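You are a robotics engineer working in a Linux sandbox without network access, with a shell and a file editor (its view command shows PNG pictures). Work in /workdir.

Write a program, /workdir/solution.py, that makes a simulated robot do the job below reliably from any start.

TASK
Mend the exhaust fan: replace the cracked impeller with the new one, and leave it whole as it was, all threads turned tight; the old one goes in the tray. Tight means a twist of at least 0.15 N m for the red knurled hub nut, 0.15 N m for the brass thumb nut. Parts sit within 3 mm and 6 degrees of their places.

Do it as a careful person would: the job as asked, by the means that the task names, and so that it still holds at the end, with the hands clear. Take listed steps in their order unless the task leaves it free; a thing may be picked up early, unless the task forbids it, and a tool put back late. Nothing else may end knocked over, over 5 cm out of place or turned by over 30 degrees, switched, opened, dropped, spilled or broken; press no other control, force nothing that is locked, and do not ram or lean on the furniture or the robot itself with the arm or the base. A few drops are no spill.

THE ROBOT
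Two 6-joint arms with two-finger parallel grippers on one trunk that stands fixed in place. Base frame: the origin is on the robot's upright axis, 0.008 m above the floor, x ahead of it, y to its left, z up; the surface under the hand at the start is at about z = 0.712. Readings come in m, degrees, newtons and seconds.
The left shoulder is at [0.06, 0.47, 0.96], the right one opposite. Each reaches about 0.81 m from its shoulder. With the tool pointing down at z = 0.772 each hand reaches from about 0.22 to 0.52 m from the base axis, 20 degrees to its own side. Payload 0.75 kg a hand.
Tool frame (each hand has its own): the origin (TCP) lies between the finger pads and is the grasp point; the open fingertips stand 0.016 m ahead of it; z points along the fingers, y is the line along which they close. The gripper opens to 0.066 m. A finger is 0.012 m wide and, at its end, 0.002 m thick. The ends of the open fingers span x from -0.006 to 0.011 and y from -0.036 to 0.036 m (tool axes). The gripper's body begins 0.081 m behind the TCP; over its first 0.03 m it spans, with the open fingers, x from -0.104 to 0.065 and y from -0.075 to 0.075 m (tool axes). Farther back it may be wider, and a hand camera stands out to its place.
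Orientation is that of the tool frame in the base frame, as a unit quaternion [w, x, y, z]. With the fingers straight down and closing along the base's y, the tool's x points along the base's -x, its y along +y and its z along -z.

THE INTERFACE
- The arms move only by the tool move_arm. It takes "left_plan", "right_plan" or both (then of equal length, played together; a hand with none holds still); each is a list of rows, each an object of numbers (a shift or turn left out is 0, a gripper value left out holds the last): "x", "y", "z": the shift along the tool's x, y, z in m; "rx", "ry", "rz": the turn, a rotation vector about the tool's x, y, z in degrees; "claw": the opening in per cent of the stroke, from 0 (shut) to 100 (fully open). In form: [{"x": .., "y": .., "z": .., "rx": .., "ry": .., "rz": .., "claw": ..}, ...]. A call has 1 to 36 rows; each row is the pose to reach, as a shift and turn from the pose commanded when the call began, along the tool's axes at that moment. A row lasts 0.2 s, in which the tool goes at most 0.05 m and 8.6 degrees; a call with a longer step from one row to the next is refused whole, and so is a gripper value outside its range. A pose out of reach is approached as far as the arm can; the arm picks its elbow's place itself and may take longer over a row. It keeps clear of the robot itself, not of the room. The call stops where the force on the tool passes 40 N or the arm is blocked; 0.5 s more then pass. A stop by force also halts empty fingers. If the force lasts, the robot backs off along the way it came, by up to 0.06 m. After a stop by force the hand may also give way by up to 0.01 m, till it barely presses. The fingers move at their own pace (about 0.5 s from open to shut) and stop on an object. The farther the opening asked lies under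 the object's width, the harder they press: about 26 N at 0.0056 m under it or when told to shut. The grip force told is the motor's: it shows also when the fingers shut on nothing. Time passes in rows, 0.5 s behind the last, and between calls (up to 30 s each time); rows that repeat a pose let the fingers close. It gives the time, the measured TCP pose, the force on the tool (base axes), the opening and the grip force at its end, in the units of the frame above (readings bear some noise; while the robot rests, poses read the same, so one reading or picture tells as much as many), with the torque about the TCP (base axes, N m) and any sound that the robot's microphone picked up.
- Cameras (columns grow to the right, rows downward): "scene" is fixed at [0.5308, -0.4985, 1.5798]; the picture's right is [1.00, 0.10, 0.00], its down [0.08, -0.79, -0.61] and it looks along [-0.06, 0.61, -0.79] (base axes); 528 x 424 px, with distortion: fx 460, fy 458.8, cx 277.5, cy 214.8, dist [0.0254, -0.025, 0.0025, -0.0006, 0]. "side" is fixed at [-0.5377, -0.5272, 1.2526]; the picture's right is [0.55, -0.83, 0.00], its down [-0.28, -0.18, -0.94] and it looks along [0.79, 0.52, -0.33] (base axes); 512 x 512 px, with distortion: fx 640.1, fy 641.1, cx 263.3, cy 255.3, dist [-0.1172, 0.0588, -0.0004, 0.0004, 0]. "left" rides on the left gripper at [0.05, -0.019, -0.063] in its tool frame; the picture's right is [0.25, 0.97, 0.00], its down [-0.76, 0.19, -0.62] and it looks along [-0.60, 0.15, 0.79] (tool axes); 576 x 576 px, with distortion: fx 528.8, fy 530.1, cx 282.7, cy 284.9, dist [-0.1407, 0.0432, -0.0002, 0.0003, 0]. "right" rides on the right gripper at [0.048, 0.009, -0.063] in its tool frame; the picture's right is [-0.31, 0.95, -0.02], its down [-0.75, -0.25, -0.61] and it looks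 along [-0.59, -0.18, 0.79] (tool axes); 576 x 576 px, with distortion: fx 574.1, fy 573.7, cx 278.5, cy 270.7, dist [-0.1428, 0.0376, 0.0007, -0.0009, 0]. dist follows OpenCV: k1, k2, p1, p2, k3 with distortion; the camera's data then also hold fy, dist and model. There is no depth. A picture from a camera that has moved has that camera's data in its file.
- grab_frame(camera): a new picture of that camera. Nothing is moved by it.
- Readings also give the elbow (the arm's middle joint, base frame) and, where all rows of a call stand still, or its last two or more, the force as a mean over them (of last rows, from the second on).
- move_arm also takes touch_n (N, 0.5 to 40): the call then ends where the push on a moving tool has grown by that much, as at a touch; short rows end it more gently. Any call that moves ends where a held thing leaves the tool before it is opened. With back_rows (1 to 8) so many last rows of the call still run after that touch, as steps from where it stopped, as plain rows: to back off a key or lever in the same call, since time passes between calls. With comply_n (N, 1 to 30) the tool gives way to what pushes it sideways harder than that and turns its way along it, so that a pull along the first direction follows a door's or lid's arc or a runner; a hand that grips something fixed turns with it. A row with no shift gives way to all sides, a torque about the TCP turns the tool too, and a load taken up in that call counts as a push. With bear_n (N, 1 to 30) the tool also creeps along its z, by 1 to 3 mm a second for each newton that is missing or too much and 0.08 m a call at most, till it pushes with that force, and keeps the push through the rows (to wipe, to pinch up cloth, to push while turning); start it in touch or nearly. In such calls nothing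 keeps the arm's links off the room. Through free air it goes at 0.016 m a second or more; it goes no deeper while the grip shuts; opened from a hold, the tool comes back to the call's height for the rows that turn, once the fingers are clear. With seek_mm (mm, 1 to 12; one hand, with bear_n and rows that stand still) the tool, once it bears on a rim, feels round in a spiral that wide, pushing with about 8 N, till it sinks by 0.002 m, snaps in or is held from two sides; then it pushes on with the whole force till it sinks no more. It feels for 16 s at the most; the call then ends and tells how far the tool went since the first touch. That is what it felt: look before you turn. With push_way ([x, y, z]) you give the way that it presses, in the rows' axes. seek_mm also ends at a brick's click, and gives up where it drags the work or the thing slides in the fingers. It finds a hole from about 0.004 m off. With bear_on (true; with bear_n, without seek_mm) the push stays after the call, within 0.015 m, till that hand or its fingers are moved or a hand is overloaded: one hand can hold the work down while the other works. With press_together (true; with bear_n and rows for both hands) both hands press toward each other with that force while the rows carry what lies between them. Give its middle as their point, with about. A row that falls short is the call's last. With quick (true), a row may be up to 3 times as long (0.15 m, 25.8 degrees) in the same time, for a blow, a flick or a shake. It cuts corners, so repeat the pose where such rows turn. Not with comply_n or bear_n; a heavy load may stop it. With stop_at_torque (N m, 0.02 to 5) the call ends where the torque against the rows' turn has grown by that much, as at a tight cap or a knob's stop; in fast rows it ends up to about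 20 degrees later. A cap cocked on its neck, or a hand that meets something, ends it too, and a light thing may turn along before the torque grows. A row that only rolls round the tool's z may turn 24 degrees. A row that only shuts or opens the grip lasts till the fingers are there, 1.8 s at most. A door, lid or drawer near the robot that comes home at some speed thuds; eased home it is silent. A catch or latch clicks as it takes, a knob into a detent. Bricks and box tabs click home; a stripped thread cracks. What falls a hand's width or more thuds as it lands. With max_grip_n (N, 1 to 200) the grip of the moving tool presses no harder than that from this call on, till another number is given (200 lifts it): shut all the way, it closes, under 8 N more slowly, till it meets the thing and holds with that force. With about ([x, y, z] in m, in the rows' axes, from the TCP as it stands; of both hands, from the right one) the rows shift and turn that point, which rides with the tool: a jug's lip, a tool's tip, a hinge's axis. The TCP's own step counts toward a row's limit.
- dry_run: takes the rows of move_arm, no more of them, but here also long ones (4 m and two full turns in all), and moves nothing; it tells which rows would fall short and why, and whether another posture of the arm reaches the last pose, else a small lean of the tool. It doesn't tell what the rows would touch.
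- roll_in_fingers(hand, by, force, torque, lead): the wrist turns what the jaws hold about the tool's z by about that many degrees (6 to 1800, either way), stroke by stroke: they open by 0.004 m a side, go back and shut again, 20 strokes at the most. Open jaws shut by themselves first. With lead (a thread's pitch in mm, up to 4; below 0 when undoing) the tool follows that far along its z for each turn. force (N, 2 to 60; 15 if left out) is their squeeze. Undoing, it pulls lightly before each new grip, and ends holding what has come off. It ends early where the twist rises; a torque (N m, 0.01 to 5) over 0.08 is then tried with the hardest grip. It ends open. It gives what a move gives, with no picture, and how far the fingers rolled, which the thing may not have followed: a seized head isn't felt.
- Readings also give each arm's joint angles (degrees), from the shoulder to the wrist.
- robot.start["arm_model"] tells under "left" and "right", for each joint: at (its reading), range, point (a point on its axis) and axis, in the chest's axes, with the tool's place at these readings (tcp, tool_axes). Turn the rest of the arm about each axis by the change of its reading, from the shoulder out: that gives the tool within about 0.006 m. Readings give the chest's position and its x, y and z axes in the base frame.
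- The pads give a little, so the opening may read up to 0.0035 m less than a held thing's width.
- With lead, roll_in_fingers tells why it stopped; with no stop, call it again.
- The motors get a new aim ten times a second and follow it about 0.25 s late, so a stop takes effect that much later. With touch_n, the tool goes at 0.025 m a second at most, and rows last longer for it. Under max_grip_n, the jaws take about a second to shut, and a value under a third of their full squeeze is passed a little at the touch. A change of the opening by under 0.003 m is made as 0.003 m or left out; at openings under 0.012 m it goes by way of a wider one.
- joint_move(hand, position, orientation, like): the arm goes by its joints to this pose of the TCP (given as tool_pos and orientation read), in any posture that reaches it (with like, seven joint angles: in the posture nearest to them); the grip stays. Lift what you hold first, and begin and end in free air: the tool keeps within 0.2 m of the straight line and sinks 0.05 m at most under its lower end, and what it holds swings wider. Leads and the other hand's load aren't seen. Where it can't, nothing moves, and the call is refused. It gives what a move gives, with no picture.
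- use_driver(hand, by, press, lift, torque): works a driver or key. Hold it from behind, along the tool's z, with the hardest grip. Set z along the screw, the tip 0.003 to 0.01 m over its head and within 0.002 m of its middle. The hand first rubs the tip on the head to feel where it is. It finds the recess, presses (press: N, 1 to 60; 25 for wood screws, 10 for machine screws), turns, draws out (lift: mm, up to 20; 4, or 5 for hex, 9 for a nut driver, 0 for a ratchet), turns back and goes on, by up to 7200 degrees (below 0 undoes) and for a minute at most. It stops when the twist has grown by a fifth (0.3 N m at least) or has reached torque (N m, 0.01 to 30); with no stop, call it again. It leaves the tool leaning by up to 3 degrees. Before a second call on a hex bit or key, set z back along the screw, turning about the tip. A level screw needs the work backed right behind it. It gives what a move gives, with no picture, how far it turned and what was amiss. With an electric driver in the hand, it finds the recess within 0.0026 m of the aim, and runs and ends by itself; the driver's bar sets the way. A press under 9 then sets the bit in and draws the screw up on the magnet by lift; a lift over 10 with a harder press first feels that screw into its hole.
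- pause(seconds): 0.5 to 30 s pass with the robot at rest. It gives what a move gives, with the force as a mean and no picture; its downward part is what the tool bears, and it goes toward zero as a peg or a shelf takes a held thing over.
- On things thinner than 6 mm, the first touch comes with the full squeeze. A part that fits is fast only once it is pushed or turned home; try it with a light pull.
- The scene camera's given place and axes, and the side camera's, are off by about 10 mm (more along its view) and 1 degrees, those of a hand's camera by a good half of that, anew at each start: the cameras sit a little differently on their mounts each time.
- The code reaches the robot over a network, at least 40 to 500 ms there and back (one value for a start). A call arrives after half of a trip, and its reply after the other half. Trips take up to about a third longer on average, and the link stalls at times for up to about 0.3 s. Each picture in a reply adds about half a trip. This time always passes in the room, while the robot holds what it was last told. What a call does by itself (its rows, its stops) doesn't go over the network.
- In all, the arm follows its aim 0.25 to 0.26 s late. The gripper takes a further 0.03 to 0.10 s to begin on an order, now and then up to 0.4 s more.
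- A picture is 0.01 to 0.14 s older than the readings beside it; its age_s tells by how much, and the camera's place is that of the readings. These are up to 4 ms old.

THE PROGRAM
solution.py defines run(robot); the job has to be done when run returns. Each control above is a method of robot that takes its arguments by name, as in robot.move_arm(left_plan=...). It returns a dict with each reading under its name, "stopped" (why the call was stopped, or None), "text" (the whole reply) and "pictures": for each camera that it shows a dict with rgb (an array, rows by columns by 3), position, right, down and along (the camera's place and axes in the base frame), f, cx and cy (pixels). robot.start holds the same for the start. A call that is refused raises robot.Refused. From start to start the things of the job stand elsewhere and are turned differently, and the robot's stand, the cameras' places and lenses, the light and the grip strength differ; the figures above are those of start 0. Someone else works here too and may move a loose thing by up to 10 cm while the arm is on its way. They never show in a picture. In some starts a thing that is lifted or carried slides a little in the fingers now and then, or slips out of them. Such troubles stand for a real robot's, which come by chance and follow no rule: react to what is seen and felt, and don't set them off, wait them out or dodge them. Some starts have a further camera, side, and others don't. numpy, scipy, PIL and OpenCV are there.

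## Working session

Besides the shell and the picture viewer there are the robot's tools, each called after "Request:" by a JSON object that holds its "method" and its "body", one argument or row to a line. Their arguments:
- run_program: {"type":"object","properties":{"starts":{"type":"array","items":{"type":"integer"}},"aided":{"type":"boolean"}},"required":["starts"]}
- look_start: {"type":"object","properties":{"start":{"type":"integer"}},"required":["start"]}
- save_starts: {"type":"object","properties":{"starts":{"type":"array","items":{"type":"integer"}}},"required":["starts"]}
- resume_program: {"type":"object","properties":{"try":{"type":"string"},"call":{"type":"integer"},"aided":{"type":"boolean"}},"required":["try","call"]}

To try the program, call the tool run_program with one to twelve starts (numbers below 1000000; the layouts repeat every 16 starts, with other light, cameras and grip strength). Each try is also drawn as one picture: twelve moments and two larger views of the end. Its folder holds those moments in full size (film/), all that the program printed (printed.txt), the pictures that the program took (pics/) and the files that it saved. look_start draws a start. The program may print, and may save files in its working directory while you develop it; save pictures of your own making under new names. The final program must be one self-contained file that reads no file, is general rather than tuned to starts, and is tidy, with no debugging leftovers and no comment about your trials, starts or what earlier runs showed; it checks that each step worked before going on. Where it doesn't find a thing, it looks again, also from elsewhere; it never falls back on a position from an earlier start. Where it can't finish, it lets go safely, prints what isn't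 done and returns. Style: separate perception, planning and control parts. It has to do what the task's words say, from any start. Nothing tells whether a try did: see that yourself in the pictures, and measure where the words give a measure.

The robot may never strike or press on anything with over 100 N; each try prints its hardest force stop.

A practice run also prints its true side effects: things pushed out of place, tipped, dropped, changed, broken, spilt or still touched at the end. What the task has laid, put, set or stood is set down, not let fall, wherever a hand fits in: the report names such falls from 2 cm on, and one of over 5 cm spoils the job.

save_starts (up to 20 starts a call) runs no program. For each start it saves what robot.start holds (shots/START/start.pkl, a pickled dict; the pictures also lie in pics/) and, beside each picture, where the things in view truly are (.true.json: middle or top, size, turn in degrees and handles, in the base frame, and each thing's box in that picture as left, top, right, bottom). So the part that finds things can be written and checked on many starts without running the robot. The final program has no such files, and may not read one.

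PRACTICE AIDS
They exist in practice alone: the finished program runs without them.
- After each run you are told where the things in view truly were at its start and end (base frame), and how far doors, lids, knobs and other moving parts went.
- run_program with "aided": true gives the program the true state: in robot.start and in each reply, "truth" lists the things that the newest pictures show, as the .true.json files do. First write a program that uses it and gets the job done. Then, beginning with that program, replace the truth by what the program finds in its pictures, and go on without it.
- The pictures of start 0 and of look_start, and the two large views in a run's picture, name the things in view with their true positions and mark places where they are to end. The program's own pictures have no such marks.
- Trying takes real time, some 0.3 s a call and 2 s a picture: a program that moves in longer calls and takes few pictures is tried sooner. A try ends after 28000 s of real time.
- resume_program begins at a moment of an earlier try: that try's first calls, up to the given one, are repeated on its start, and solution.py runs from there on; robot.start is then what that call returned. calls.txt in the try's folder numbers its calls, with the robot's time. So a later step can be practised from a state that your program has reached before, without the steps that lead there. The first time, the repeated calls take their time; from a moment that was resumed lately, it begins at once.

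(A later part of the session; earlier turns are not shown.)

```bash
cd /workdir && cat src/d_planning.py src/e_control.py
```

```text
# ======================================================================================
# Planning
# ======================================================================================

HAND_LENGTH = 0.2
WRIST_REACH = 0.588
TRUNK_FRONT = 0.25
CLUTTER = 0.14
ROLL_LIMIT = 166 * DEG


class Kinematics:
    """One arm's chain of six joints, given at the joint angles `home`."""

    def __init__(self, home, points, axes, tool):
        self.home, self.points, self.axes, self.tool = home, points, axes, tool
        self.shoulder = points[1]

    def corrected(self, offsets, shift):
        """The chain whose joints stand off their readings, and whose foot is shifted."""
        return Kinematics(self.home - offsets, self.points + shift, self.axes,
                          shifted(self.tool, shift))

    def forward(self, joints):
        """The tool's pose and its Jacobian."""
        pose, points, axes = np.eye(4), [], []
        for angle, point, axis in zip(joints - self.home, self.points, self.axes):
            points.append(carry(pose, point))
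            axes.append(pose[:3, :3] @ axis)
            rotation = turn(axis * angle)
            pose = pose @ pose_of(point - rotation @ point, rotation)
        pose = pose @ self.tool
        return pose, np.c_[np.cross(axes, pose[:3, 3] - np.array(points)), axes].T

    def solve(self, pose, joints):
        """The joint angles for a pose, starting from nearby ones."""
        for _ in range(40):
            reached, jacobian = self.forward(joints)
            step = np.linalg.solve(jacobian.T @ jacobian + 1e-6 * np.eye(6),
                                   jacobian.T @ gap(reached, pose))
            joints = joints + step / max(1, abs(step).max() / 0.3)
            if abs(step).max() < 1e-4:
                break
        return joints

    def swung(self, joints, drop):
        """The joint angles after the shoulder alone has lowered the hand by `drop`."""
        return joints - np.eye(6)[1] * drop / self.forward(joints)[1][2, 1]

    def slack(self, joints):
        """Middle and half width of the band in which a joint's aim may lie without moving it."""
        pose = self.forward(joints)[0]
        weight = pose[:3, 3] - 0.6 * HAND_LENGTH * pose[:3, 2]
        reach = np.linalg.norm((weight - self.shoulder)[:2])
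        middle = np.array([0, 0.1 - 3.2 * reach, -0.2, 0, 0, 0])
        half = np.array([0.13, 0.55 + reach, 0.33, 0.15, 0.22, 0.2])
        return middle * DEG, half * DEG

    def bearing(self, position):
        x, y = (position - self.shoulder)[:2]
        return np.arctan2(y, x)

    def spare_reach(self, pose):
        wrist = pose[:3, 3] - HAND_LENGTH * pose[:3, 2]
        return WRIST_REACH - np.linalg.norm(wrist - self.shoulder)

    def within_reach(self, pose):
        """The pose, drawn toward the shoulder as far as the arm's length demands."""
        for _ in range(4):
            outward = around(self.bearing(pose[:3, 3]))
            pose = shifted(pose, min(self.spare_reach(pose), 0) * outward)
        return pose

    def straight_path(self, joints, goal, stride):
        """Joint angles along a straight line; the hand rolls the way that its range allows."""
        start = self.forward(joints)[0]
        roll = np.clip(wrap(self.solve(goal, joints)[5]), -1.03 * ROLL_LIMIT, 1.03 * ROLL_LIMIT) - joints[5]
        whole = gap(start, goal @ upright((0, 0, 0), roll))
        count = int(np.ceil(max(np.linalg.norm(whole[:3]) / stride,
                                np.linalg.norm(whole[3:] - roll * start[:3, 2]) / (6.5 * DEG), 1)))
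        path = []
        for share in np.arange(1, count + 1) / count:
            joints = self.solve(nudged(start, share * whole) @ upright((0, 0, 0), -share * roll), joints)
            path.append(joints)
        return path


def vantage(chain, target, height, swing=0.0):
    """A pose of the hand from which its camera sees the target and what is round it."""
    heading = chain.bearing(target) + swing
    position = target + height * (UP - 0.6 * around(heading))
    position[0] = max(position[0], TRUNK_FRONT)
    position = chain.within_reach(pointing_down(position))[:3, 3]
    x, y, _ = target - position + 0.02 * around(heading)
    return pointing_down(position, np.arctan2(y, x))


def grasp(part, pose, heading, lean=0.0):
    """The hand's pose to hold a part, the fingers leaning toward the heading.

    A nut is held on the axis that the hand rolls about, other parts in the middle of the pads.
    """
    pads = np.array([(0.4 if part.pitch else 2) * MM, 0, FINGER_TIP - 5 * MM])
    middle = carry(pose, (part.tips + 5 * MM + 4 * MM * np.sin(lean)) * UP)
    return pointing_down(middle, heading) @ pose_of(rotation=turn((0, -lean, 0))) @ pose_of(-pads)


def least_lean(chain, part, *places):
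    """The least lean with which the hand gets to the part at each (pose, heading); else None."""
    for lean in np.arange(0, 37, 3) * DEG:
        if all(chain.spare_reach(grasp(part, pose, heading, lean)) > 6 * MM
               for pose, heading in places):
            return lean
    return None


def workplace(chain, bench):
    """The fan's pose nearest to its present one where the hand stands upright on each nut."""
    inward = -around(chain.bearing(bench.far_nut.pose[:3, 3]))
    lacking = -chain.spare_reach(grasp(bench.far_nut, bench.far_nut.pose, 0))
    return shifted(bench.fan.pose, inward * (lacking + 16 * MM if lacking > -6 * MM else 0))


class Floor:
    """A map of the table top: where it is known to be, and where there is room on it."""

    CELL = 4.5 * MM

    def __init__(self, views, height):
        x, y = np.meshgrid(np.arange(0.12, 0.8, self.CELL / 3),
                           np.arange(-0.45, 0.85, self.CELL / 3), indexing="ij")
        points = np.stack([x, y, np.full_like(x, height)], -1)
        self.points = points[::3, ::3]
        bare = np.uint8(bare_table(views, points)[::3, ::3])
        for operation in (cv2.MORPH_OPEN, cv2.MORPH_CLOSE):
            bare = cv2.morphologyEx(bare, operation, self.disc(18 * MM))
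        self.table = bare

    def disc(self, radius):
        return cv2.getStructuringElement(cv2.MORPH_ELLIPSE,
                                         (2 * round(radius / self.CELL) + 1,) * 2)

    def cells(self, points):
        return np.int32(np.round((points - self.points[0, 0])[:, 1::-1] / self.CELL))

    def footprint(self, shape, pose, margin):
        mask = np.zeros_like(self.table)
        for hull in shape.hulls:
            cv2.fillConvexPoly(mask, cv2.convexHull(self.cells(carry(pose, hull))), 1)
        return cv2.dilate(mask, self.disc(margin))

    def add_under(self, thing):
        self.table |= self.footprint(thing.shape, thing.pose, 35 * MM)

    def distances(self, position):
        return np.linalg.norm((self.points - position)[..., :2], axis=-1)

    @cached_property
    def low(self):
        """Where nothing tall and unknown stands; the robot's own side of the table is open."""
        table = cv2.morphologyEx(self.table, cv2.MORPH_CLOSE, self.disc(35 * MM))
        in_front = (table.cumsum(0) == 0) & table.any(0)
        return table | in_front & (self.points[..., 0] < 0.36)

    def roomy(self):
        """Where the hand keeps clear of all that may be tall."""
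        return cv2.erode(self.low, self.disc(0.1)) > 0

    def relief(self, taken, margin):
        """The heights to keep above, with a margin round each (shape, pose) taken."""
        heights = np.float32(self.points[..., 2] + CLUTTER * (1 - self.low))
        hulls = [carry(pose, hull) for shape, pose in taken for hull in shape.hulls]
        for hull in sorted(hulls, key=lambda hull: hull[:, 2].max()):
            cv2.fillConvexPoly(heights, cv2.convexHull(self.cells(hull)), hull[:, 2].max())
        return cv2.dilate(heights, self.disc(margin))

    def headroom(self, relief, points):
        columns, rows = np.clip(self.cells(points), 0, np.array(relief.shape[::-1]) - 1).T
        return (points[:, 2] - relief[rows, columns]).min()

    def spot(self, shape, yaws, taken, costs, margin):
        """The cheapest pose at which the shape keeps its distance from each (shape, pose) taken."""
        free = cv2.erode(self.table, self.disc(22 * MM))
        for other, pose in taken:
            free &= 1 - self.footprint(other, pose, 0)
        half, options = round(0.15 / self.CELL), []
        for yaw in yaws:
            own = self.footprint(shape, upright(self.points[half, half], yaw), margin)
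            fitting = np.where(cv2.erode(free, own[:2 * half + 1, :2 * half + 1]), costs, np.inf)
            cell = np.unravel_index(fitting.argmin(), fitting.shape)
            options.append((fitting[cell], upright(self.points[cell], yaw)))
        cost, pose = min(options, key=lambda option: option[0])
        return pose if np.isfinite(cost) else None


def plan_parking(floor, chain, bench, fan_pose):
    """A place for each part that comes off, as far apart as the room allows; else None."""
    from_shoulder = floor.distances(chain.shoulder)
    from_fan = floor.distances(fan_pose[:3, 3])
    handy = (floor.roomy() & (floor.points[..., 0] > TRUNK_FRONT + 0.04)
             & (from_shoulder < WRIST_REACH - 0.025) & (from_fan > 0.13))
    stretch = np.where(handy, 0.5 * abs(from_shoulder - 0.4), np.inf)
    for margin in np.array([34, 28, 22, 16]) * MM:
        taken = [(thing.shape, thing.pose) for thing in bench.standing()]
        taken += [(bench.fan.shape, fan_pose), (solid(0.11, 0, 0), bench.new.pose)]
        places = {}
        for part in (bench.guard, bench.old, bench.near_nut, bench.far_nut, bench.hub_nut,
                     bench.collar):
            yaws = np.arange(-90, 31, 30) * DEG if part is bench.guard else [0]
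            large = part in (bench.guard, bench.old)
            shape = part.shape.repeated(6) if part is bench.old else part.shape
            costs = stretch + abs(from_fan - (0.32 if large else 0))
            places[part] = floor.spot(shape, yaws, taken, costs, margin / 2 if large else margin)
            if places[part] is None:
                break
            taken.append((shape, places[part]))
        else:
            return places
    return None


# ======================================================================================
# Control
# ======================================================================================

STROKE = 66 * MM
FAST, SLOW, CREEP = 30 * MM, 8 * MM, 2.5 * MM


class Setback(Exception):
    """A step did not work out; it may be tried again."""


class Arm:
    """One arm with its hand and camera. It makes up for the sag and friction of the joints."""

    ROWS = 36
    JOINTS = [0, 1, 3, 4, 5, 6]

    def __init__(self, robot, side):
        self.robot, self.side, self.reply = robot, side, robot.start
        angles, points, axes = (np.array(robot.start["arm_model"][side][name])[self.JOINTS]
                                for name in ("at", "point", "axis"))
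        self.senses = np.r_[np.ones(5), -np.sign(axes[5] @ self.reading[:3, 2])]
        self.nominal = Kinematics(self.senses * angles * DEG,
                                  points + robot.start["chest position"],
                                  self.senses[:, None] * unit(axes), self.reading)
        self.chain = self.nominal
        self.joints = self.chain.home
        self.aim = self.reading
        self.sag, self.drag = np.zeros(6), np.zeros(6)
        self.load, self.hold = None, None
        self.mount = inverse(self.reading) @ View(robot.start["pictures"][side]).camera

    # ---- readings

    def read(self, name):
        return np.array(self.reply[f"{self.side}_{name}"])

    @property
    def reading(self):
        quaternion = np.roll(self.read("orientation"), -1)
        return pose_of(self.read("tool_pos"), Rotation.from_quat(quaternion).as_matrix())

    @property
    def pose(self):
        """The hand's pose by the chain as the camera has calibrated it."""
        return self.chain.forward(self.joints)[0]

    @property
    def opening(self):
        return float(self.read("gripper_width"))

    @property
    def twist(self):
        """The torque against a clockwise roll, the joint's own friction included."""
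        return -self.read("wrist_torque") @ self.reading[:3, 2]

    def photograph(self):
        view = View(self.robot.grab_frame(camera=self.side)["pictures"][self.side])
        view.camera = self.pose @ self.mount
        return view

    def placed(self, view, joints, opening):
        """A view as taken at these joint angles, without the fingers."""
        pose = self.chain.forward(joints)[0]
        view.camera = pose @ self.mount
        return view.without(finger_hulls(opening), pose)

    def look(self):
        return self.placed(self.photograph(), self.joints, self.opening)

    # ---- moves

    def note(self, reply):
        self.reply = reply
        angles = self.senses * self.read("joint angles")[self.JOINTS] * DEG
        self.joints = self.nominal.solve(self.reading, angles)

    def send(self, rows, **options):
        self.note(self.robot.move_arm(**{f"{self.side}_plan": rows}, **options))
        if self.reply["stopped"]:
            self.aim = self.reading
            raise Setback(self.reply["stopped"])

    def play(self, aims, claw=None):
        """Commands a series of poses, one for each row."""
        while aims:
            rows = []
            for aim in aims[:self.ROWS]:
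                step = inverse(self.aim) @ aim
                numbers = np.r_[step[:3, 3], turn_vector(step) / DEG]
                if np.linalg.norm(numbers[3:]) > 120:
                    break
                rows.append(dict(zip(("x", "y", "z", "rx", "ry", "rz"), numbers.tolist())))
            if claw is not None:
                rows[0]["claw"] = claw
            self.aim, aims = aims[len(rows) - 1], aims[len(rows):]
            self.send(rows)
            if "out of reach" in self.reply["text"]:
                self.anchor()
                raise Setback("the hand does not get there")

    def aim_for(self, joints, directions=0.0):
        """The pose to command so that joints which move in these directions get there."""
        middle, half = self.chain.slack(joints)
        return self.nominal.forward(joints + middle + self.sag + directions * (half + self.drag))[0]

    def anchor(self):
        """In free air: commands an absolute pose, so that the aim is known exactly."""
        self.aim = self.aim_for(self.joints)
        quaternion = np.roll(Rotation.from_matrix(self.aim[:3, :3]).as_quat(), 1)
        self.note(self.robot.joint_move(hand=self.side, position=self.aim[:3, 3].tolist(),
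                                        orientation=quaternion.tolist()))

    def move(self, *goals, stride=FAST, opening=None, free=True):
        """Goes along straight lines. Moves through free air teach how much the joints sag."""
        path = [self.joints]
        for goal in goals:
            path += self.chain.straight_path(path[-1], goal, stride)
        self.follow(path, opening, free)

    def trim(self, shift):
        """Shifts the hand a little sideways by the wrist alone, which is finer than the arm."""
        jacobian = self.chain.forward(self.joints)[1]
        step = np.linalg.solve(jacobian[[0, 1, 5], 3:], np.r_[shift[:2], 0])
        self.follow([self.joints, self.joints + np.r_[0, 0, 0, step]])

    def follow(self, path, opening=None, free=True):
        path.insert(-1, 0.3 * path[-2] + 0.7 * path[-1])
        directions, aims = np.zeros(6), []
        for before, after in zip(path, path[1:]):
            directions = np.clip(directions + (after - before) / (0.12 * DEG), -1, 1)
            if not aims:
                aims.append(self.aim_for(before, directions))
            aims.append(self.aim_for(after, directions))
        aims = self.subdivided(aims) + [aims[-1]] * 2 + [self.aim_for(path[-1])]
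        self.play(aims, None if opening is None else 100 * opening / STROKE)
        if free:
            self.learn(path[-1], directions)

    def learn(self, wanted, directions):
        shortfall = np.clip(wanted - self.joints, -1.5 * DEG, 1.5 * DEG)
        self.sag += 0.3 * shortfall
        self.drag += 0.12 * shortfall * directions

    def travel(self, goal, level, opening=None):
        """Goes up, across at no less than the given height, and down."""
        up, across = (self.chain.within_reach(shifted(pose, max(level - pose[2, 3], 0) * UP))
                      for pose in (self.pose, goal))
        self.move(up, up, across, across, self.chain.within_reach(goal), opening=opening)

    def subdivided(self, aims):
        """The poses, with more in between where a row would be too long."""
        result = []
        for before, after in zip([self.aim] + aims, aims):
            step = gap(before, after)
            count = int(max(np.linalg.norm(step[:3]) / 0.047, np.linalg.norm(step[3:]) / (8 * DEG))) + 1
            result += [nudged(before, step * (k + 1) / count) for k in range(count)]
        return result

    def settle(self, goal, tolerance=0.8 * MM):
        """Corrects until the readings show the goal; heights count half."""
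        for _ in range(4):
            miss = (goal - self.pose)[:3, 3]
            if abs(miss[2]) > 1.6 * tolerance or np.linalg.norm(miss[:2]) > 2.5 * MM:
                self.move(goal, stride=SLOW)
            elif np.linalg.norm(miss[:2]) > tolerance:
                self.trim(miss)

    def press(self, depth):
        """Aims that far below the hand with the shoulder alone; a depth of 0 eases off."""
        path = [self.chain.swung(self.joints, drop)
                for drop in np.linspace(0, depth, 2 + int(abs(depth) / CREEP))]
        directions = np.sign(path[-1] - self.joints)
        self.play(self.subdivided([self.aim_for(joints, directions) for joints in path]))

    def touch_down(self, goal, depth):
        """Comes down on a pose by the shoulder alone, whose lag then cannot push the hand aside."""
        chain = self.chain
        above = chain.forward(chain.swung(chain.solve(goal, self.joints), -4.5 * MM))[0]
        self.move(above, stride=SLOW)
        self.settle(above, 1.8 * MM)
        for tolerance in np.linspace(0.35, 0.85, 7) * MM:
            landing = chain.forward(chain.swung(self.joints, (self.pose - goal)[2, 3]))[0]
            if distance(landing, goal) < tolerance:
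                break
            self.trim((goal - landing)[:3, 3])
        self.press((self.pose - goal)[2, 3] + depth)

    def grip(self, force):
        self.send([{"claw": 0}], max_grip_n=force)

    def open(self, opening):
        self.send([{"claw": 100 * opening / STROKE}])

    def roll(self, angle, pitch=0.0):
        """Rolls clockwise about the fingers' axis, following a thread of that pitch."""
        count, advance = int(abs(angle) / (23.5 * DEG)) + 1, pitch * angle / (2 * np.pi)
        self.aim = self.aim @ upright(advance * UP, angle)
        self.send([{"rz": share * angle / DEG, "z": share * advance}
                   for share in np.arange(1, count + 1) / count])

    def roll_to(self, angle, pitch=0.0):
        """Rolls to an angle that is counted clockwise from the middle of the joint's range."""
        self.roll(angle + self.joints[5], pitch)
```

```bash
cd /workdir && cat src/f_job.py
```

```text
# ======================================================================================
# The job
# ======================================================================================

TABLE_GUESS = 0.712
SCALE_GUESS = 0.96 * MM
TRIES = 5
LIGHT_GRIP, CARRYING_GRIP, FULL_GRIP = 9, 20, 200
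LIGHT_PRESS, FIRM_PRESS = 2 * MM, 4.5 * MM
TIGHT = 0.15

# Places (x, y, heading in degrees) from which the left hand sees all that the arms reach.
SURVEY = [(0.42, 0.47, -20), (0.28, 0.45, 0), (0.30, 0.33, 40), (0.42, 0.22, 95),
          (0.52, 0.30, 80), (0.42, 0.32, 15), (0.40, 0.47, -90), (0.42, 0.27, -90),
          (0.32, 0.08, -90), (0.27, 0.15, -45), (0.27, 0.2, 5)]


class Lost(Setback):
    """A thing is not where it was last seen."""

    def __init__(self, thing):
        super().__init__(f"the {thing.name} is not where it was")
        self.thing = thing


class Job:
    def __init__(self, robot):
        self.left, self.right = Arm(robot, "left"), Arm(robot, "right")
        self.arm = self.left
        self.bench = self.floor = self.home = self.workplace = None

    def steps(self):
        yield "find the things", self.survey
        bench = self.bench
        fasteners = [bench.near_nut, bench.far_nut, bench.guard, bench.hub_nut, bench.collar]
        yield "get the right hand's bearings", self.prepare_right_arm
        yield "bring the fan within reach", partial(self.slide_fan, self.workplace, 6 * MM)
        for part in fasteners + [bench.old]:
            yield f"take off the {part.name}", partial(self.remove, part)
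            if part is bench.guard:
                yield "see how the impeller sits", self.note_blades
        yield "fetch the new impeller", self.fetch_new
        yield "fit the new impeller", partial(self.fit, bench.new)
        yield "lay the cracked impeller in the tray", self.discard_old
        for part in reversed(fasteners):
            yield f"fit the {part.name}", partial(self.fit, part)
        yield "slide the fan back", partial(self.slide_fan, self.home, 20 * MM)
        yield "take the hands away", self.rest

    def attempt(self, step):
        """Does a step; after a setback it sorts things out and starts the step again."""
        setback = None
        for _ in range(TRIES):
            try:
                if setback:
                    self.recover(setback)
                step()
                return True
            except Setback as trouble:
                print(f"Setback: {trouble}.")
                setback = trouble
        return False

    def recover(self, setback):
        arm, lost = self.arm, getattr(setback, "thing", None)
        if arm.load and not self.holding():
            lost, arm.load = arm.load, None
            lost.pose = arm.pose @ arm.hold
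        if not arm.load:
            arm.open(max(arm.opening, 44 * MM))
        if self.bench:
            arm.travel(shifted(arm.pose, max(self.level - arm.pose[2, 3], 0) * UP), self.level)
        arm.anchor()
        if lost:
            self.find(lost)

    # ---- getting about

    @property
    def level(self):
        """The height at which a hand and its load pass over the things of the job."""
        return self.bench.table + 0.16

    def bring(self, goal):
        """Takes the load to a pose of the hand, no higher than what it passes demands."""
        arm, floor = self.arm, self.floor
        relief = floor.relief(self.bench.obstacles(arm.load), 22 * MM)
        points = np.r_[hand_points(), carry(arm.hold, np.concatenate(arm.load.shape.hulls))]
        way = [arm.chain.forward(joints)[0]
               for joints in [arm.joints] + arm.chain.straight_path(arm.joints, goal, 15 * MM)]
        level = max(hand[2, 3] - floor.headroom(relief, carry(hand, points)) for hand in way)
        arm.travel(goal, min(level + 16 * MM, self.level))

    def rest(self):
        shoulder = self.arm.chain.shoulder
        goal = pointing_down(shoulder * (1, 0.9, 1) + (0.28, 0, 0.07))
        self.arm.travel(goal, goal[2, 3], STROKE)

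    def use(self, arm):
        """Lets an arm work while the other one keeps out of the way."""
        if arm is not self.arm:
            self.rest()
            self.arm = arm

    # ---- finding things

    def survey(self):
        """Finds the fan, calibrates the left arm on it, finds the rest and plans the parking."""
        for arm in (self.right, self.left):
            self.arm = arm
            arm.anchor()
            self.rest()
        poses = [pointing_down((x, y, arm.pose[2, 3]), yaw * DEG) for x, y, yaw in SURVEY]
        self.find_fingers(poses)
        shots = [self.shot_from(pose) for pose in poses]
        bench = self.find_fan(shots)
        views = [arm.placed(*shot) for shot in shots]
        for thing in (bench.new, bench.tray):
            fits = [bench.scan(view, thing, np.array([0.4, 0]), 0.45) for view in views]
            fit = most_agreed([fit for fit in fits if fit.share > 0.7 and fit.count > 60])
            if fit is None:
                raise Setback(f"the {thing.name} is not in sight")
            thing.pose = fit.pose
        self.floor = Floor(views, bench.table)
        for thing in bench.standing():
            self.floor.add_under(thing)
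        self.home, self.workplace = bench.fan.pose, workplace(arm.chain, bench)
        places = plan_parking(self.floor, arm.chain, bench, self.workplace)
        if places is None:
            raise Setback("there is no room to lay the parts")
        for part, place in places.items():
            part.parking = place
        self.bench = bench

    def shot_from(self, pose):
        self.arm.move(self.arm.chain.within_reach(pose), opening=STROKE)
        return self.arm.photograph(), self.arm.joints, self.arm.opening

    def find_fingers(self, poses):
        """Finds how the camera sits on the hand, against a ground that sets off the fingers."""
        arm, fits = self.arm, []
        for pose in poses:
            arm.move(arm.chain.within_reach(pose), opening=40 * MM)
            fits.append(find_mount(arm.photograph(), arm.mount, arm.opening))
            if fits[-1].share > 0.92:
                break
        if best_of(fits).share < 0.5:
            raise Setback("the camera does not show the fingers")
        arm.mount = best_of(fits).pose

    def find_fan(self, shots):
        """Finds the fan and its size, and with these the errors of the arm's readings."""
        arm, mount, draft = self.arm, self.arm.mount, Bench(SCALE_GUESS)
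        shape, sightings, fan = draft.assembly(), [], None
        for shot in sorted(shots, key=lambda shot: shot[0].camera[1, 2]):
            fit = best_of(search(arm.placed(*shot), shape, np.array([0.4, 0.1, TABLE_GUESS]), 0.4,
                                 np.pi, 20 * MM, 4 * DEG))
            if fit.share > 0.68 and fit.count > 250:
                fan = levelled(draft.fan.turned_like(fit.pose, arm.chain.bearing(fit.pose[:3, 3])))
                break
        if fan is None:
            raise Setback("the fan is not in sight")
        above, bearing = fan[:3, 3] + 0.23 * UP, arm.chain.bearing(fan[:3, 3])
        rolled = [self.shot_from(pointing_down(above, bearing + yaw * DEG))
                  for yaw in (-125, 0, 125)]
        for shot in [shot] + rolled + [other for other in shots if other is not shot]:
            view = arm.placed(*shot)
            sighting = sight(view, shot[1], shape, fan, len(sightings) < 4)
            if sighting:
                sightings.append(sighting)
                arm.chain, arm.mount, size, fan, _ = calibrate(arm.nominal, mount, sightings, fan,
                                                               known=False)
        if len(sightings) < 4:
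            raise Setback("the fan is not seen well enough")
        bench = Bench(SCALE_GUESS * size)
        bench.set_fan(fan)
        bench.table = fan[2, 3]
        return bench

    def prepare_right_arm(self):
        self.use(self.right)
        arm, fan, sightings = self.arm, self.bench.fan.pose, []
        poses = [vantage(arm.chain, fan[:3, 3], height, swing * DEG)
                 for height, swing in ((0.3, -25), (0.3, 20), (0.22, 0))]
        self.find_fingers(poses)
        mount = arm.mount
        for pose in poses:
            shot = self.shot_from(pose)
            sighting = sight(arm.placed(*shot), arm.joints, self.bench.assembly(), fan, True)
            if sighting:
                sightings.append(sighting)
                arm.chain, arm.mount, *_ = calibrate(arm.nominal, mount, sightings, fan, known=True)
        self.use(self.left)
        if not sightings:
            raise Lost(self.bench.fan)

    def note(self, thing, pose):
        if thing is self.bench.fan:
            self.bench.set_fan(pose)
        else:
            thing.pose = pose

    def see(self, thing, doubt, view=None, yaw_doubt=None):
        """Corrects the pose of a thing that should be within about `doubt` of where it was."""
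        view = view or self.arm.look()
        yaw_doubt = yaw_doubt or (doubt / 0.1 if thing.period else 1e-4)
        covariance = spread(doubt, 0.5 * DEG, yaw_doubt, min(doubt, 2.5 * MM))
        fit = locate(view, self.bench.shape_of(thing), levelled(thing.pose), covariance, 4)
        if fit.share < 0.55 or fit.count < 20:
            raise Lost(self.bench.fan if thing.on_pin else thing)
        self.note(thing, fit.pose)

    def look_past_load(self):
        """A picture of the scene; it also shows how the load sits in the fingers."""
        arm, view = self.arm, self.arm.look()
        part = arm.load
        if part is None:
            return view
        for doubt, angle in ((1.5 * MM, 2 * DEG), (5 * MM, 10 * DEG)):
            covariance = spread(doubt, angle, angle if part.period else 1e-4)
            fit = locate(view, part.shape, arm.pose @ arm.hold, covariance, 4)
            if fit.share > 0.55 and self.holding():
                arm.hold = inverse(arm.pose) @ fit.pose
                return view.without(part.shape.hulls, fit.pose)
        raise Setback(f"the {part.name} is not seen in the fingers")

    def find(self, thing):
        """Looks for a thing from ever more places round where it was last seen."""
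        arm, last = self.arm, np.r_[thing.pose[:2, 3], self.bench.table]
        aims = [(last, 0), (last, 70 * DEG), (last, -70 * DEG)]
        aims += [(last + 0.1 * around(np.array(k * np.pi / 2)), 0) for k in range(4)]
        for target, swing in aims:
            pose = vantage(arm.chain, target, 0.22, swing)
            pose[1, 3] = np.clip(pose[1, 3], -0.5, 0.5)
            arm.travel(pose, self.level, None if arm.load else STROKE)
            fit = self.bench.scan(self.look_past_load(), thing, last, 0.22)
            if fit.share > 0.72 and fit.count > 0.3 * thing.shape.count:
                self.note(thing, thing.turned_like(fit.pose, yaw_of(thing.pose)))
                return
        raise Lost(thing)

    # ---- taking and setting down

    def holding(self):
        return abs(self.arm.opening - self.arm.load.width + 1.5 * MM) < 5 * MM

    def heading_for(self, part, pose=None):
        """From where to hold a part so that the camera sees much of the fan when it is on its pin."""
        pose = part.pose if pose is None else pose
        bearing = self.arm.chain.bearing(pose[:3, 3])
        if part is self.bench.guard:
            return yaw_of(part.turned_like(pose, bearing))
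        if part.period:
            x, y = self.arm.mount[:2, 3]
            return bearing + wrap(yaw_of(pose) + np.arctan2(y, x) - bearing, part.period)
        if not part.pitch or distance(pose, self.bench.above_seat(part, 0)) > 10 * MM:
            return bearing
        if part is self.bench.hub_nut:
            return bearing + 150 * DEG
        x, y = (self.bench.fan.pose - pose)[:2, 3]
        return bearing + np.clip(wrap(np.arctan2(y, x) - bearing), -150 * DEG, 150 * DEG)

    def approach(self, part, heading, lean=0.0):
        """Brings the open fingers round a part, looking at it on the way."""
        arm = self.arm
        goal = shifted(grasp(part, part.pose, heading, lean), 65 * MM * UP)
        arm.travel(goal, self.level, part.width + 14 * MM)
        self.see(self.bench.fan if part.on_pin else part, 5 * MM)
        for height, doubt in ((28 * MM, 2.5 * MM), (0, 1.5 * MM)):
            goal = shifted(grasp(part, part.pose, heading, lean), height * UP)
            arm.move(goal, stride=SLOW)
            self.see(part, doubt)

    def take(self, part, heading, lean=0.0):
        arm = self.arm
        arm.settle(grasp(part, part.pose, heading, lean))
        arm.grip(CARRYING_GRIP)
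        arm.load, arm.hold = part, inverse(arm.pose) @ part.pose
        arm.hold[1, 3] = 0
        if not self.holding():
            arm.load = None
            raise Setback(f"the fingers missed the {part.name}")

    def pick_up(self, part, heading, lean=0.0):
        self.approach(part, heading, lean)
        self.take(part, heading, lean)
        self.arm.move(shifted(self.arm.pose, 14 * MM * UP), stride=SLOW)

    def hand_for(self, pose):
        """Where the hand has to be for its load to have this pose."""
        return pose @ inverse(self.arm.hold)

    def handy(self, pose):
        """The pose for the load, turned so that the hand points away from its shoulder."""
        angle = self.arm.chain.bearing(pose[:3, 3]) - yaw_of(self.hand_for(pose))
        return pose @ upright((0, 0, 0), angle)

    def let_go(self):
        arm = self.arm
        arm.load.pose = arm.pose @ arm.hold
        arm.press(0)
        arm.open(arm.load.width + 14 * MM)
        arm.load = None

    def lower(self, hand):
        """Lowers the hand toward a pose until its load is borne."""
        arm = self.arm
        for depth in np.array([4, 8, 12]) * MM:
            goal = shifted(hand, -depth * UP)
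            arm.move(goal, stride=CREEP, free=False)
            if arm.pose[2, 3] - goal[2, 3] > 2.5 * MM:
                return

    def set_down(self, pose):
        arm, part = self.arm, self.arm.load
        self.bring(shifted(self.hand_for(pose), 12 * MM * UP))
        self.look_past_load()
        self.lower(self.hand_for(pose))
        self.let_go()
        arm.move(shifted(arm.pose, 35 * MM * UP), stride=SLOW)
        self.see(part, 3 * MM)

    def slide_fan(self, goal, tolerance):
        """Slides the whole fan over the table by the guard's knob."""
        self.use(self.left)
        arm, fan, guard = self.arm, self.bench.fan, self.bench.guard
        for _ in range(3):
            if distance(fan.pose, goal) < tolerance and abs(gap(fan.pose, goal)[5]) < 20 * DEG:
                return
            heading = self.heading_for(guard)
            self.approach(guard, heading)
            arm.settle(grasp(guard, guard.pose, heading))
            arm.grip(FULL_GRIP)
            start = upright(np.r_[fan.pose[:2, 3], goal[2, 3]], yaw_of(fan.pose))
            arm.move(shifted(goal @ inverse(start) @ arm.pose, 1.5 * MM * UP), stride=CREEP,
                     free=False)
            x, y, turned = *(arm.pose - guard.pose)[:2, 3], gap(start, goal)[5]
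            self.bench.set_fan(nudged(fan.pose, np.r_[x, y, 0, 0, 0, turned / 2]))
            arm.open(guard.width + 20 * MM)
            arm.move(shifted(arm.pose, 65 * MM * UP), stride=SLOW)
            self.see(fan, 5 * MM, yaw_doubt=6 * DEG + abs(turned) / 5)
        raise Setback("the fan does not slide where it should")

    # ---- nuts

    def wind_back(self, nut, sense):
        """Rolls the open fingers round a nut to the start of a stroke, and sees how high it is."""
        arm = self.arm
        arm.roll_to(-sense * ROLL_LIMIT)
        self.see(nut, 1.5 * MM)
        nut.rise = (nut.pose - self.bench.above_seat(nut, 0))[2, 3]
        arm.settle(grasp(nut, nut.pose, yaw_of(arm.pose)), 1.2 * MM)
        return nut.rise

    def unscrew(self, nut):
        """Turns a nut off, stroke by stroke, until it climbs no more."""
        arm, rises = self.arm, [self.wind_back(nut, -1)]
        with self.leaning_on(nut, FULL_GRIP, FIRM_PRESS):
            arm.roll(-35 * DEG)
        while len(rises) < 3 or rises[-1] - rises[-3] > 0.9 * nut.pitch:
            arm.grip(LIGHT_GRIP)
            arm.roll_to(-ROLL_LIMIT, nut.pitch)
            arm.open(nut.width + 12 * MM)
            rises.append(self.wind_back(nut, -1))
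        nut.thread += np.mean(rises[-2:]) - rises[0]
        if nut.thread < 2.5 * nut.pitch:
            raise Setback(f"the {nut.name} does not come loose")

    def run_down(self, nut):
        """Turns a nut on with a light grip, until it is about half a turn short of its seat."""
        rises = [self.wind_back(nut, +1)]
        while (left := nut.thread - nut.engaged - 0.6 * MM) > 0.25 * nut.pitch:
            with self.leaning_on(nut, LIGHT_GRIP, LIGHT_PRESS):
                self.arm.roll_to(min(2 * np.pi * left / nut.pitch - ROLL_LIMIT, ROLL_LIMIT), nut.pitch)
            rises.append(self.wind_back(nut, +1))
            nut.engaged += rises[-2] - rises[-1]
            if left < nut.pitch or len(rises) > 2 and rises[-3] - nut.rise < 0.6 * nut.pitch:
                break
        if nut.rise > 3.5 * MM:
            raise Setback(f"the {nut.name} does not run on its thread")

    @contextmanager
    def leaning_on(self, nut, force, depth):
        """Grips a nut and leans on it, so that the fan does not turn along with it."""
        self.arm.grip(force)
        self.arm.press(depth)
        yield
        self.arm.press(0)
        self.arm.open(nut.width + 12 * MM)

    def tighten(self, nut):
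        """Turns a nut home in small steps, until the wrist feels that it is tight."""
        arm = self.arm
        for _ in range(4):
            twists = np.zeros(2)
            with self.leaning_on(nut, FULL_GRIP, FIRM_PRESS):
                while (np.sort(twists)[-2] < 1.85 * TIGHT and sum(twists > TIGHT) < 10
                       and arm.joints[5] > 4 * DEG - ROLL_LIMIT):
                    arm.roll((3 if twists[-1] > 0.8 * TIGHT else 10) * DEG, nut.pitch)
                    twists = np.r_[twists, arm.twist]
            if np.sort(twists)[-2] > 1.6 * TIGHT:
                return
            self.wind_back(nut, +1)
        raise Setback(f"the {nut.name} is not tight")

    # ---- taking apart and putting together

    def remove(self, part):
        self.use(self.left)
        if part.on_pin and not self.arm.load:
            self.pull_off(part)
        if self.arm.load:
            guard = part is self.bench.guard
            self.set_down(part.parking if guard else self.handy(part.parking))

    def offset_from_seat(self, doubt):
        """How far the load is beside its pin and above its seat, both seen in one picture."""
        arm, bench = self.arm, self.bench
        self.see(bench.fan, doubt, self.look_past_load())
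        x, y, z = (inverse(bench.above_seat(arm.load, 0)) @ arm.pose @ arm.hold)[:3, 3]
        return np.hypot(x, y), z

    def unscrewing(self, hand):
        """The hand's pose, turned back a little if it holds a nut, lest the thread catch."""
        return hand @ upright((0, 0, 0), -12 * DEG * bool(self.arm.load.pitch))

    def pull_off(self, part):
        """Undoes a part and draws it off its pin, making sure that the fan stays down."""
        arm, heading = self.arm, self.heading_for(part)
        self.approach(part, arm.chain.bearing(part.pose[:3, 3]) if part.pitch else heading)
        if part.pitch:
            self.unscrew(part)
        self.take(part, yaw_of(arm.pose))
        if part.pitch:
            arm.roll_to(wrap(arm.chain.bearing(part.pose[:3, 3]) - heading))
        start, lift = arm.pose, 14 * MM
        goal = self.unscrewing(start)
        part.on_pin = False
        while part.rise < part.travel + 3 * MM:
            goal = shifted(goal, lift * UP)
            arm.move(goal, stride=CREEP, free=False)
            rise = self.offset_from_seat(2.5 * MM)[1]
            if rise < part.rise + 4 * MM:
                arm.move(shifted(start, -2 * MM * UP), stride=CREEP, free=False)
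                self.let_go()
                part.on_pin = True
                raise Setback(f"the {part.name} is not free")
            part.rise, lift = rise, part.travel - rise + 12 * MM

    def note_blades(self):
        """Notes how the old impeller is turned; the new one will be fitted alike."""
        bench, old = self.bench, self.bench.old
        self.arm.travel(vantage(self.arm.chain, old.pose[:3, 3], 0.12), self.level, STROKE)
        view = self.arm.look()
        self.see(bench.fan, 4 * MM, view)
        self.see(old, 1 * MM, view, yaw_doubt=old.period / 5)
        old.seat = bench.new.seat = upright(old.seat[:3, 3],
                                            yaw_of(old.pose) - yaw_of(bench.fan.pose))

    def fit(self, part):
        """Puts a part on its pin and makes sure that it sits home."""
        self.use(self.left)
        arm = self.arm
        if not part.on_pin:
            if not arm.load:
                heading = self.heading_for(part)
                lean = least_lean(arm.chain, part, (part.pose, heading))
                if lean is None:
                    raise Setback(f"the {part.name} is out of reach")
                self.pick_up(part, heading, lean)
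            self.thread_on(part)
        else:
            self.approach(part, self.heading_for(part))
        if part.pitch:
            self.run_down(part)
            self.tighten(part)
        self.inspect(part)

    def over_pin(self, rise, heading):
        """The hand's pose, headed about that way, with its load at a height above the seat."""
        part = self.arm.load
        pose = self.bench.above_seat(part, rise)
        yaw = yaw_of(pose) + heading - yaw_of(self.hand_for(pose))
        return self.hand_for(part.turned_like(pose, yaw))

    def thread_on(self, part):
        """Lines up the held part with its pin, lowers it and lets it go."""
        arm = self.arm
        heading = self.heading_for(part, self.bench.above_seat(part, 0))
        self.bring(self.over_pin(part.travel + 20 * MM, heading))
        self.offset_from_seat(4 * MM)
        for attempt in range(10):
            arm.move(self.unscrewing(self.over_pin(part.travel + 9 * MM, heading)), stride=SLOW,
                     free=not attempt)
            self.offset_from_seat(2 * MM)
            aside = 0.4 * MM * np.sqrt(attempt) * around(np.array(2.4 * attempt))
            if self.enter(part, shifted(self.over_pin(part.travel, heading), aside)):
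                break
            arm.press(-3 * MM)
        else:
            raise Setback(f"the {part.name} does not go on its pin")
        if not part.pitch:
            self.lower(self.over_pin(0, heading))
            part.rise = 0.0
        self.let_go()
        part.on_pin = True

    def enter(self, part, on_top):
        """Sets the load on the top of its pin; tells whether it went on."""
        arm = self.arm
        arm.touch_down(on_top, 3 * MM)
        part.engaged = 0.0
        play = min(part.travel - part.thread, 5 * MM)
        if play > 2 * MM:
            arm.move(shifted(on_top, -play * UP), stride=CREEP, free=False)
        beside, part.rise = self.offset_from_seat(1.5 * MM)
        sunk = part.travel - part.rise > 1.5 * MM + beside
        return part.pitch and beside < 1.6 * MM and self.draws_in(part) or sunk

    def draws_in(self, nut):
        """Turns a held nut on, as far as the wrist goes; tells whether the thread drew it down."""
        arm = self.arm
        arm.press(FIRM_PRESS)
        start, height = arm.joints[5], arm.pose[2, 3]
        arm.roll_to(ROLL_LIMIT, nut.pitch)
        print('drew', round((height - arm.pose[2, 3]) / MM, 2))
        if height - arm.pose[2, 3] > 0.55 * nut.pitch:
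            nut.engaged = nut.pitch * (start - arm.joints[5]) / (2 * np.pi)
            return True
        arm.roll_to(-start, nut.pitch)
        return False

    def inspect(self, part):
        arm, bench = self.arm, self.bench
        above = shifted(arm.pose, 40 * MM * UP)
        arm.move(above, pointing_down(above[:3, 3], self.heading_for(part)), stride=SLOW)
        view = arm.look()
        self.see(part, 2.5 * MM, view)
        pose = part.pose
        self.see(bench.fan, 2.5 * MM, view.without(part.shape.hulls, pose))
        offset = inverse(bench.above_seat(part, 0)) @ pose
        if abs(offset[2, 3]) > 2.5 * MM:
            raise Setback(f"the {part.name} does not sit home")
        part.rise = 0.0

    # ---- the impellers' ways

    def lean_for(self, arm, part, *poses):
        lean = least_lean(arm.chain, part, *[(pose, arm.chain.bearing(pose[:3, 3]))
                                             for pose in poses])
        return np.inf if lean is None else lean

    def carry_over(self, part, pose):
        """Moves a part to a pose on the table with the arm that reaches both places best."""
        to_tray = self.bench.in_tray(pose)
        if not self.arm.load:
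            leans = {arm: self.lean_for(arm, part, part.pose, pose)
                     for arm in (self.left, self.right)}
            arm = min(leans, key=leans.get)
            if np.isinf(leans[arm]):
                raise Setback(f"the {part.name} is out of reach")
            self.use(arm)
            if to_tray:
                self.find(self.bench.tray)
            self.pick_up(part, arm.chain.bearing(part.pose[:3, 3]), leans[arm])
        if to_tray:
            pose = shifted(self.bench.tray.pose, TRAY_FLOOR * MM * UP)
        self.set_down(self.handy(pose))

    def meeting_place(self, part):
        """Where one hand can leave a part for the other."""
        bench, floor = self.bench, self.floor
        shoulders = [arm.chain.shoulder for arm in (self.left, self.right)]
        costs = np.maximum(*[floor.distances(shoulder) for shoulder in shoulders])
        costs[floor.points[..., 0] < TRUNK_FRONT] = np.inf
        taken = [(thing.shape, thing.pose) for thing in bench.standing(part)]
        places = [bench.tray.pose, floor.spot(part.shape.repeated(6), [0], taken, costs, 9 * MM)]
        return min((place for place in places if place is not None),
                   key=lambda place: max(distance(place, pose_of(at)) for at in shoulders))

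    def fetch_new(self):
        new = self.bench.new
        if self.arm.load or self.lean_for(self.left, new, new.pose) > 20 * DEG:
            self.carry_over(new, self.meeting_place(new))

    def discard_old(self):
        old, tray = self.bench.old, self.bench.tray
        for _ in range(3):
            if self.bench.in_tray(old.pose) and not self.arm.load:
                return
            direct = min(self.lean_for(arm, old, old.pose, tray.pose)
                         for arm in (self.left, self.right))
            meeting = self.meeting_place(old)
            relayed = self.lean_for(self.right, old, meeting, tray.pose)
            self.carry_over(old, tray.pose if direct <= max(relayed, 22 * DEG) else meeting)
        raise Setback("the cracked impeller is not in the tray")


def run(robot):
    job = Job(robot)
    steps = job.steps()
    for name, step in steps:
        if not job.attempt(step):
            print("Not done:", name)
            return
    print("The fan is mended.")
```

```bash
cd /workdir && cat dev/hook.py dev/wrapper.py dev/build.py dev/ed.py dev/st.sh dev/brief.py dev/l.sh dev/c.sh; ls runs | tail -30; ls dev
```

```text
import sys,traceback
from tools import *
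import lib
KEY={'near thumb nut':'thumb','far thumb nut':'thumb','guard':'guard','hub nut':'hub','collar':'collar','cracked impeller':'cracked','new impeller':'new imp','fan':'green ex','tray':'tray'}
def install(spy,J):
    def P(*a): print(spy.n,*a)
    def wrap_(cls,name,before=None,after=None):
        f=getattr(cls,name)
        def g(*a,**k):
            c=before(*a,**k) if before else None;r=f(*a,**k)
            if after: after(c,r,*a,**k)
            return r
        setattr(cls,name,g)
    def state(j):
        b=j.bench
        return b and dict(scale=b.scale,table=b.table,things={t.name:(t.pose,t.on_pin,getattr(t,'rise',0),getattr(t,'seat',0)) for t in b.parts+[b.fan,b.tray]},load=j.arm.load and j.arm.load.name,hold=j.arm.hold)
    wrap_(Arm,'photograph',None,lambda c,r,a:keep(spy,a,'',state=state(J[0])))
    last=[None]
    wrap_(lib,'locate',None,lambda c,r,v,sh,e,*a,**k:last.__setitem__(0,(r,e)))
    def fitinfo():
        r,e=last[0];return '%s %.2f/%d'%(g6(gap(e,r.pose)),r.share,r.count)
    def logged(name,f):
        old=getattr(Job,name)
        def g(j,*a,**k):
            try: return old(j,*a,**k)
            finally:
                try:
                    t=f(j,*a,**k)
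                    if t: P(t)
                except Exception as e: P('log error',repr(e))
        setattr(Job,name,g)
    def tell(t):
        if t.pose is None or not spy.true(KEY[t.name]): return ''
        x=min(spy.true(KEY[t.name]),key=lambda x:np.linalg.norm(x['centre']-t.pose[:3,3]));return 'T%s y%d t%d'%([round(v*1000) for v in x['centre'][:2]+x['foot_top_z'][:1]],x['yaw'],x['tilt'])
    logged('see',lambda j,t,d,*a,**k:'   see %s %s %s'%(t.name,fitinfo(),tell(t))+(' rise %.2f'%((t.pose-j.bench.above_seat(t,0))[2,3]*1000) if t.on_pin else ''))
    logged('look_past_load',lambda j:j.arm.load and '   held %s w%.1f F%s %s'%(fitinfo(),j.arm.opening*1000,j.arm.read('force'),tell(j.arm.load)))
    wrap_(Job,'offset_from_seat',None,lambda c,r,j,d:P('   offset',mm(r),'travel',mm(j.arm.load.travel)))
    logged('find_fingers',lambda j,p:'mount %s %s'%(mm(j.arm.mount[:3,3]),fitinfo()))
    wrap_(lib,'calibrate',None,lambda c,r,ch,m,s,*a,**k:P('cal',len(s),'%.2f/%d'%s[-1].fit[2:],'size %.3f'%(r.size*.96),mm(r.landmark[:3,3]),((ch.home-r.chain.home)/DEG).round(1),'misfit %.1f'%r.misfit.std(),[round(t['size'][0]/.17,3) for t in spy.true('green ex')]))
    wrap_(Bench,'scan',None,lambda c,r,b,v,t,*a:r.share>.65 and P('   scan',t.name,mm(r.pose[:3,3]),'%.2f/%d'%r[2:]))
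    wrap_(Arm,'settle',lambda *a,**k:spy.n,lambda c,r,a,g,*x,**k:spy.n>c and P('   settle',spy.n-c,g6(gap(g,a.pose))))
    wrap_(Arm,'move',None,lambda c,r,a,*g,**k:(k.get('free')==False or np.linalg.norm(gap(g[-1],a.pose)[:3])>.006) and P('   moved',g6(gap(g[-1],a.pose)),'F',a.read('force')))
    j0=[0]
    wrap_(Arm,'move',lambda a,*g,**k:j0.__setitem__(0,a.joints))
    wrap_(Arm,'learn',lambda a,w,d:pickle.dump(dict(n=spy.n,side=a.side,before=j0[0],wanted=w,after=a.joints,d=d,sag=a.sag.copy(),drag=a.drag.copy(),slack=a.chain.slack(w),pose=a.pose,load=a.load and a.load.name),open('moves.pkl','ab')))
    wrap_(Arm,'press',None,lambda c,r,a,d:d and P('   press',a.read('force')))
    wrap_(Arm,'roll',None,lambda c,r,a,an,*g,**k:abs(an)<11*DEG and print('%.2f'%a.twist,end=' '))
    for n in('approach','take','run_down','tighten','thread_on','set_down','inspect','find','carry_over','pick_up','let_go','lower','unscrew'):
        wrap_(Job,n,(lambda n:lambda j,*a,**k:P(n,j.arm.side[0],*[getattr(x,'name',None) or (round(x/DEG) if np.ndim(x)==0 and n!='spin' else mm(x[:3,3]) if np.ndim(x)==2 else x) for x in a]))(n))
    vs=[]
    wrap_(Floor,'__init__',lambda f,views,h:vs.__setitem__(slice(None),views))
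    wrap_(lib,'plan_parking',None,lambda c,r,f,ch,b,w:cv2.imwrite('floor.png',floor_picture(f,vs[::-1],b,r,w)))
def go(robot,until=None,extra=None):
    sys.stdout=open('out.txt','w',buffering=1)
    try:
        first=0;spy=Spy(robot)
        if robot.start.get('clock',1)>0:
            f=sorted(glob.glob('/workdir/runs/*/state_*_%.1f.pkl'%robot.start['clock']))[-1];print('resumed',f)
            job,first,spy.n=pickle.load(open(f,'rb'));job.left.robot=job.right.robot=spy
            for a in(job.left,job.right): vars(a).setdefault('drag',np.zeros(6))
            fresh=Bench(job.bench.scale)
            for a,b in zip(job.bench.parts+[job.bench.fan,job.bench.tray],fresh.parts+[fresh.fan,fresh.tray]):
                for k,v in vars(b).items():
                    if k not in('pose','on_pin','rise','seat','parking','colour','tight','thread') or not hasattr(a,k): setattr(a,k,v)
            for k,v in vars(fresh).items(): vars(job.bench).setdefault(k,v)
        else: job=Job(spy)
        install(spy,[job])
        if os.path.exists('/tmp/patch.py'): exec(open('/tmp/patch.py').read())
        if extra and extra(job,spy): return
        for k,(name,step) in enumerate(job.steps()):
            if k<first: continue
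            if k>first:
                c=spy.pause(seconds=.5)['clock'];pickle.dump((job,k,spy.n),open('state_%d_%.1f.pkl'%(spy.n,c),'wb'))
            print('=== STEP',spy.n,name,'(%.0fs)'%(time.time()-spy.t0))
            if until and until in name: return
            if not job.attempt(step): print('FAILED',name);return
        print('FINISHED')
    except Exception: traceback.print_exc(file=sys.stdout)
import sys; sys.path.insert(0,'/workdir/dev')
from hook import go
def run(robot): go(robot)
import glob,sys
def source(skip=()):
    return ''.join(open(f).read() for f in sorted(glob.glob('/workdir/src/[a-z]_*.py')) if f.split('/')[-1][0] not in skip).rstrip()+'\n'
if __name__=='__main__':
    open('/workdir/dev/lib.py','w').write(source())
    if 'final' in sys.argv: open('/workdir/solution.py','w').write(source())
def sub(f,a,b):
    import glob
    f=glob.glob('/workdir/src/'+f+'_*.py')[0] if len(f)==1 else f
    s=open(f).read();assert s.count(a)==1,(f,s.count(a),a);open(f,'w').write(s.replace(a,b))
def put(f,name,text):
    """replaces a whole def or class (with its indentation taken from the text)"""
    import glob,re
    f=glob.glob('/workdir/src/'+f+'_*.py')[0];L=open(f).read().split('\n')
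    hits=[i for i,l in enumerate(L) if re.match(r'\s*(def|class) '+name+r'\b',l)]
    text=text.strip('\n')
    if len(hits)>1: hits=[i for i in hits if L[i].split('(')[0]==text.split('(')[0]]
    assert len(hits)==1,(name,hits);i=hits[0];ind=len(L[i])-len(L[i].lstrip());j=i+1
    while j<len(L) and (not L[j].strip() or len(L[j])-len(L[j].lstrip())>ind): j+=1
    k=j
    while not L[j-1].strip(): j-=1
    open(f,'w').write('\n'.join(L[:i]+(text.split('\n')+L[j:] if text else L[k:])))
#!/bin/bash
# status of all starts of a run: the setbacks with their steps
for d in $(ls -d /workdir/runs/$1_start* | sort -t t -k3 -n); do echo -n "## ${d##*_}: "; awk '/^===/{s=$3" "$4" "$5" "$6" "$7" "$8;sub(/ *\(.*/,"",s)} /^[0-9]+ /{n=$1} /Setback|FAIL|FINI|rror|Not done|mended/{l=substr($0,1,95);sub(/Setback: /,"",l); if(l==p){printf "+"}else{if(s!=q)printf "\n  [%s]",s; printf " @%s %s",n,l};p=l;q=s}END{print ""}' $d/out.txt; done
"""compact story of a run"""
import re,sys,glob
run=glob.glob('/workdir/runs/'+sys.argv[1])[0];a,b=(int(x) for x in (sys.argv[2:4] or (0,99999)));n=0;out=''
for l in open(run+'/out.txt'):
    m=re.match(r'((?:-?\d\.\d\d )*)(\d+) +(.*)',l)
    if l.startswith('==='): n=int(l.split()[2])
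    if m: n=int(m[2])
    if not a<=n<=b: continue
    if not m: out+='\n'+l.strip()[:110].replace('=== STEP ','')+' ';continue
    t=m[3];w=t.split()
    if m[1]: k=m[1].split();out+='tw(%d)['%len(k)+' '.join(str(round(float(x)*100)) for x in k[-9:])+'] '
    if 'rise' in w and ('nut' in w or prev=='inspect'): out+='%.1f '%float(w[-1])
    elif w[0]=='offset': out+='o'+re.sub(r' +',',',t[t.index('[')+1:t.index(']')].strip())+' '
    elif w[0] in('find','scan','rescue','right_up'): out+='<%d %s> '%(n,t[:70])
    elif w[0] in('tighten','inspect','thread_on','set_down','run_down','unscrew','pick_up'): out+='%s@%d '%(w[0][:4],n)
    prev=w[0]
print(out)
#!/bin/bash
/workdir/dev/log.sh $1 $2 $3 | grep -vE " settle${4:+|$4}" | sed -E 's/\[[-0-9. ]*\] ([01]\.[0-9]*\/)/\1/; s/(moved \[[^]]*\]) \[[^]]*\]/\1/' | cut -c1-160
#!/bin/bash
/workdir/dev/log.sh $1 $2 $3 calls.log 300 | grep -v picture | sed -E "s/np.float64//g; s/move_ . t[0-9/]* //; s/'//g; s/[()]//g"
015_start8
015_start9
016_start12
016_start2
016_start8
017_start12
017_start2
017_start8
018_start12
019_start12
020_start12
021_start12
022_start0
022_start1
022_start10
022_start13
022_start14
022_start15
022_start3
022_start4
022_start5
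022_start6
022_start7
022_start9
023_start0
024_start0
024_start14
024_start3
024_start6
025_start0
__pycache__
brief.py
build.py
bundle0.py
c.sh
core0.py
ed.py
ex.py
ex2.py
geo.py
hook.py
kin0.py
l.sh
lib.py
log.sh
mont.py
smoke.py
st.sh
summ.py
t1.py
t10.py
t11.py
t12.py
t13.py
t14.py
t15.py
t16.py
t17.py
t19.py
t2.py
t20.py
t21.py
t22.py
t23.py
t24.py
t25.py
t26.py
t27.py
t28.py
t29.py
t3.py
t30.py
t31.py
t32.py
t4.py
t5.py
t6.py
t7.py
t8.py
t9.py
tools.py
wrapper.py
```

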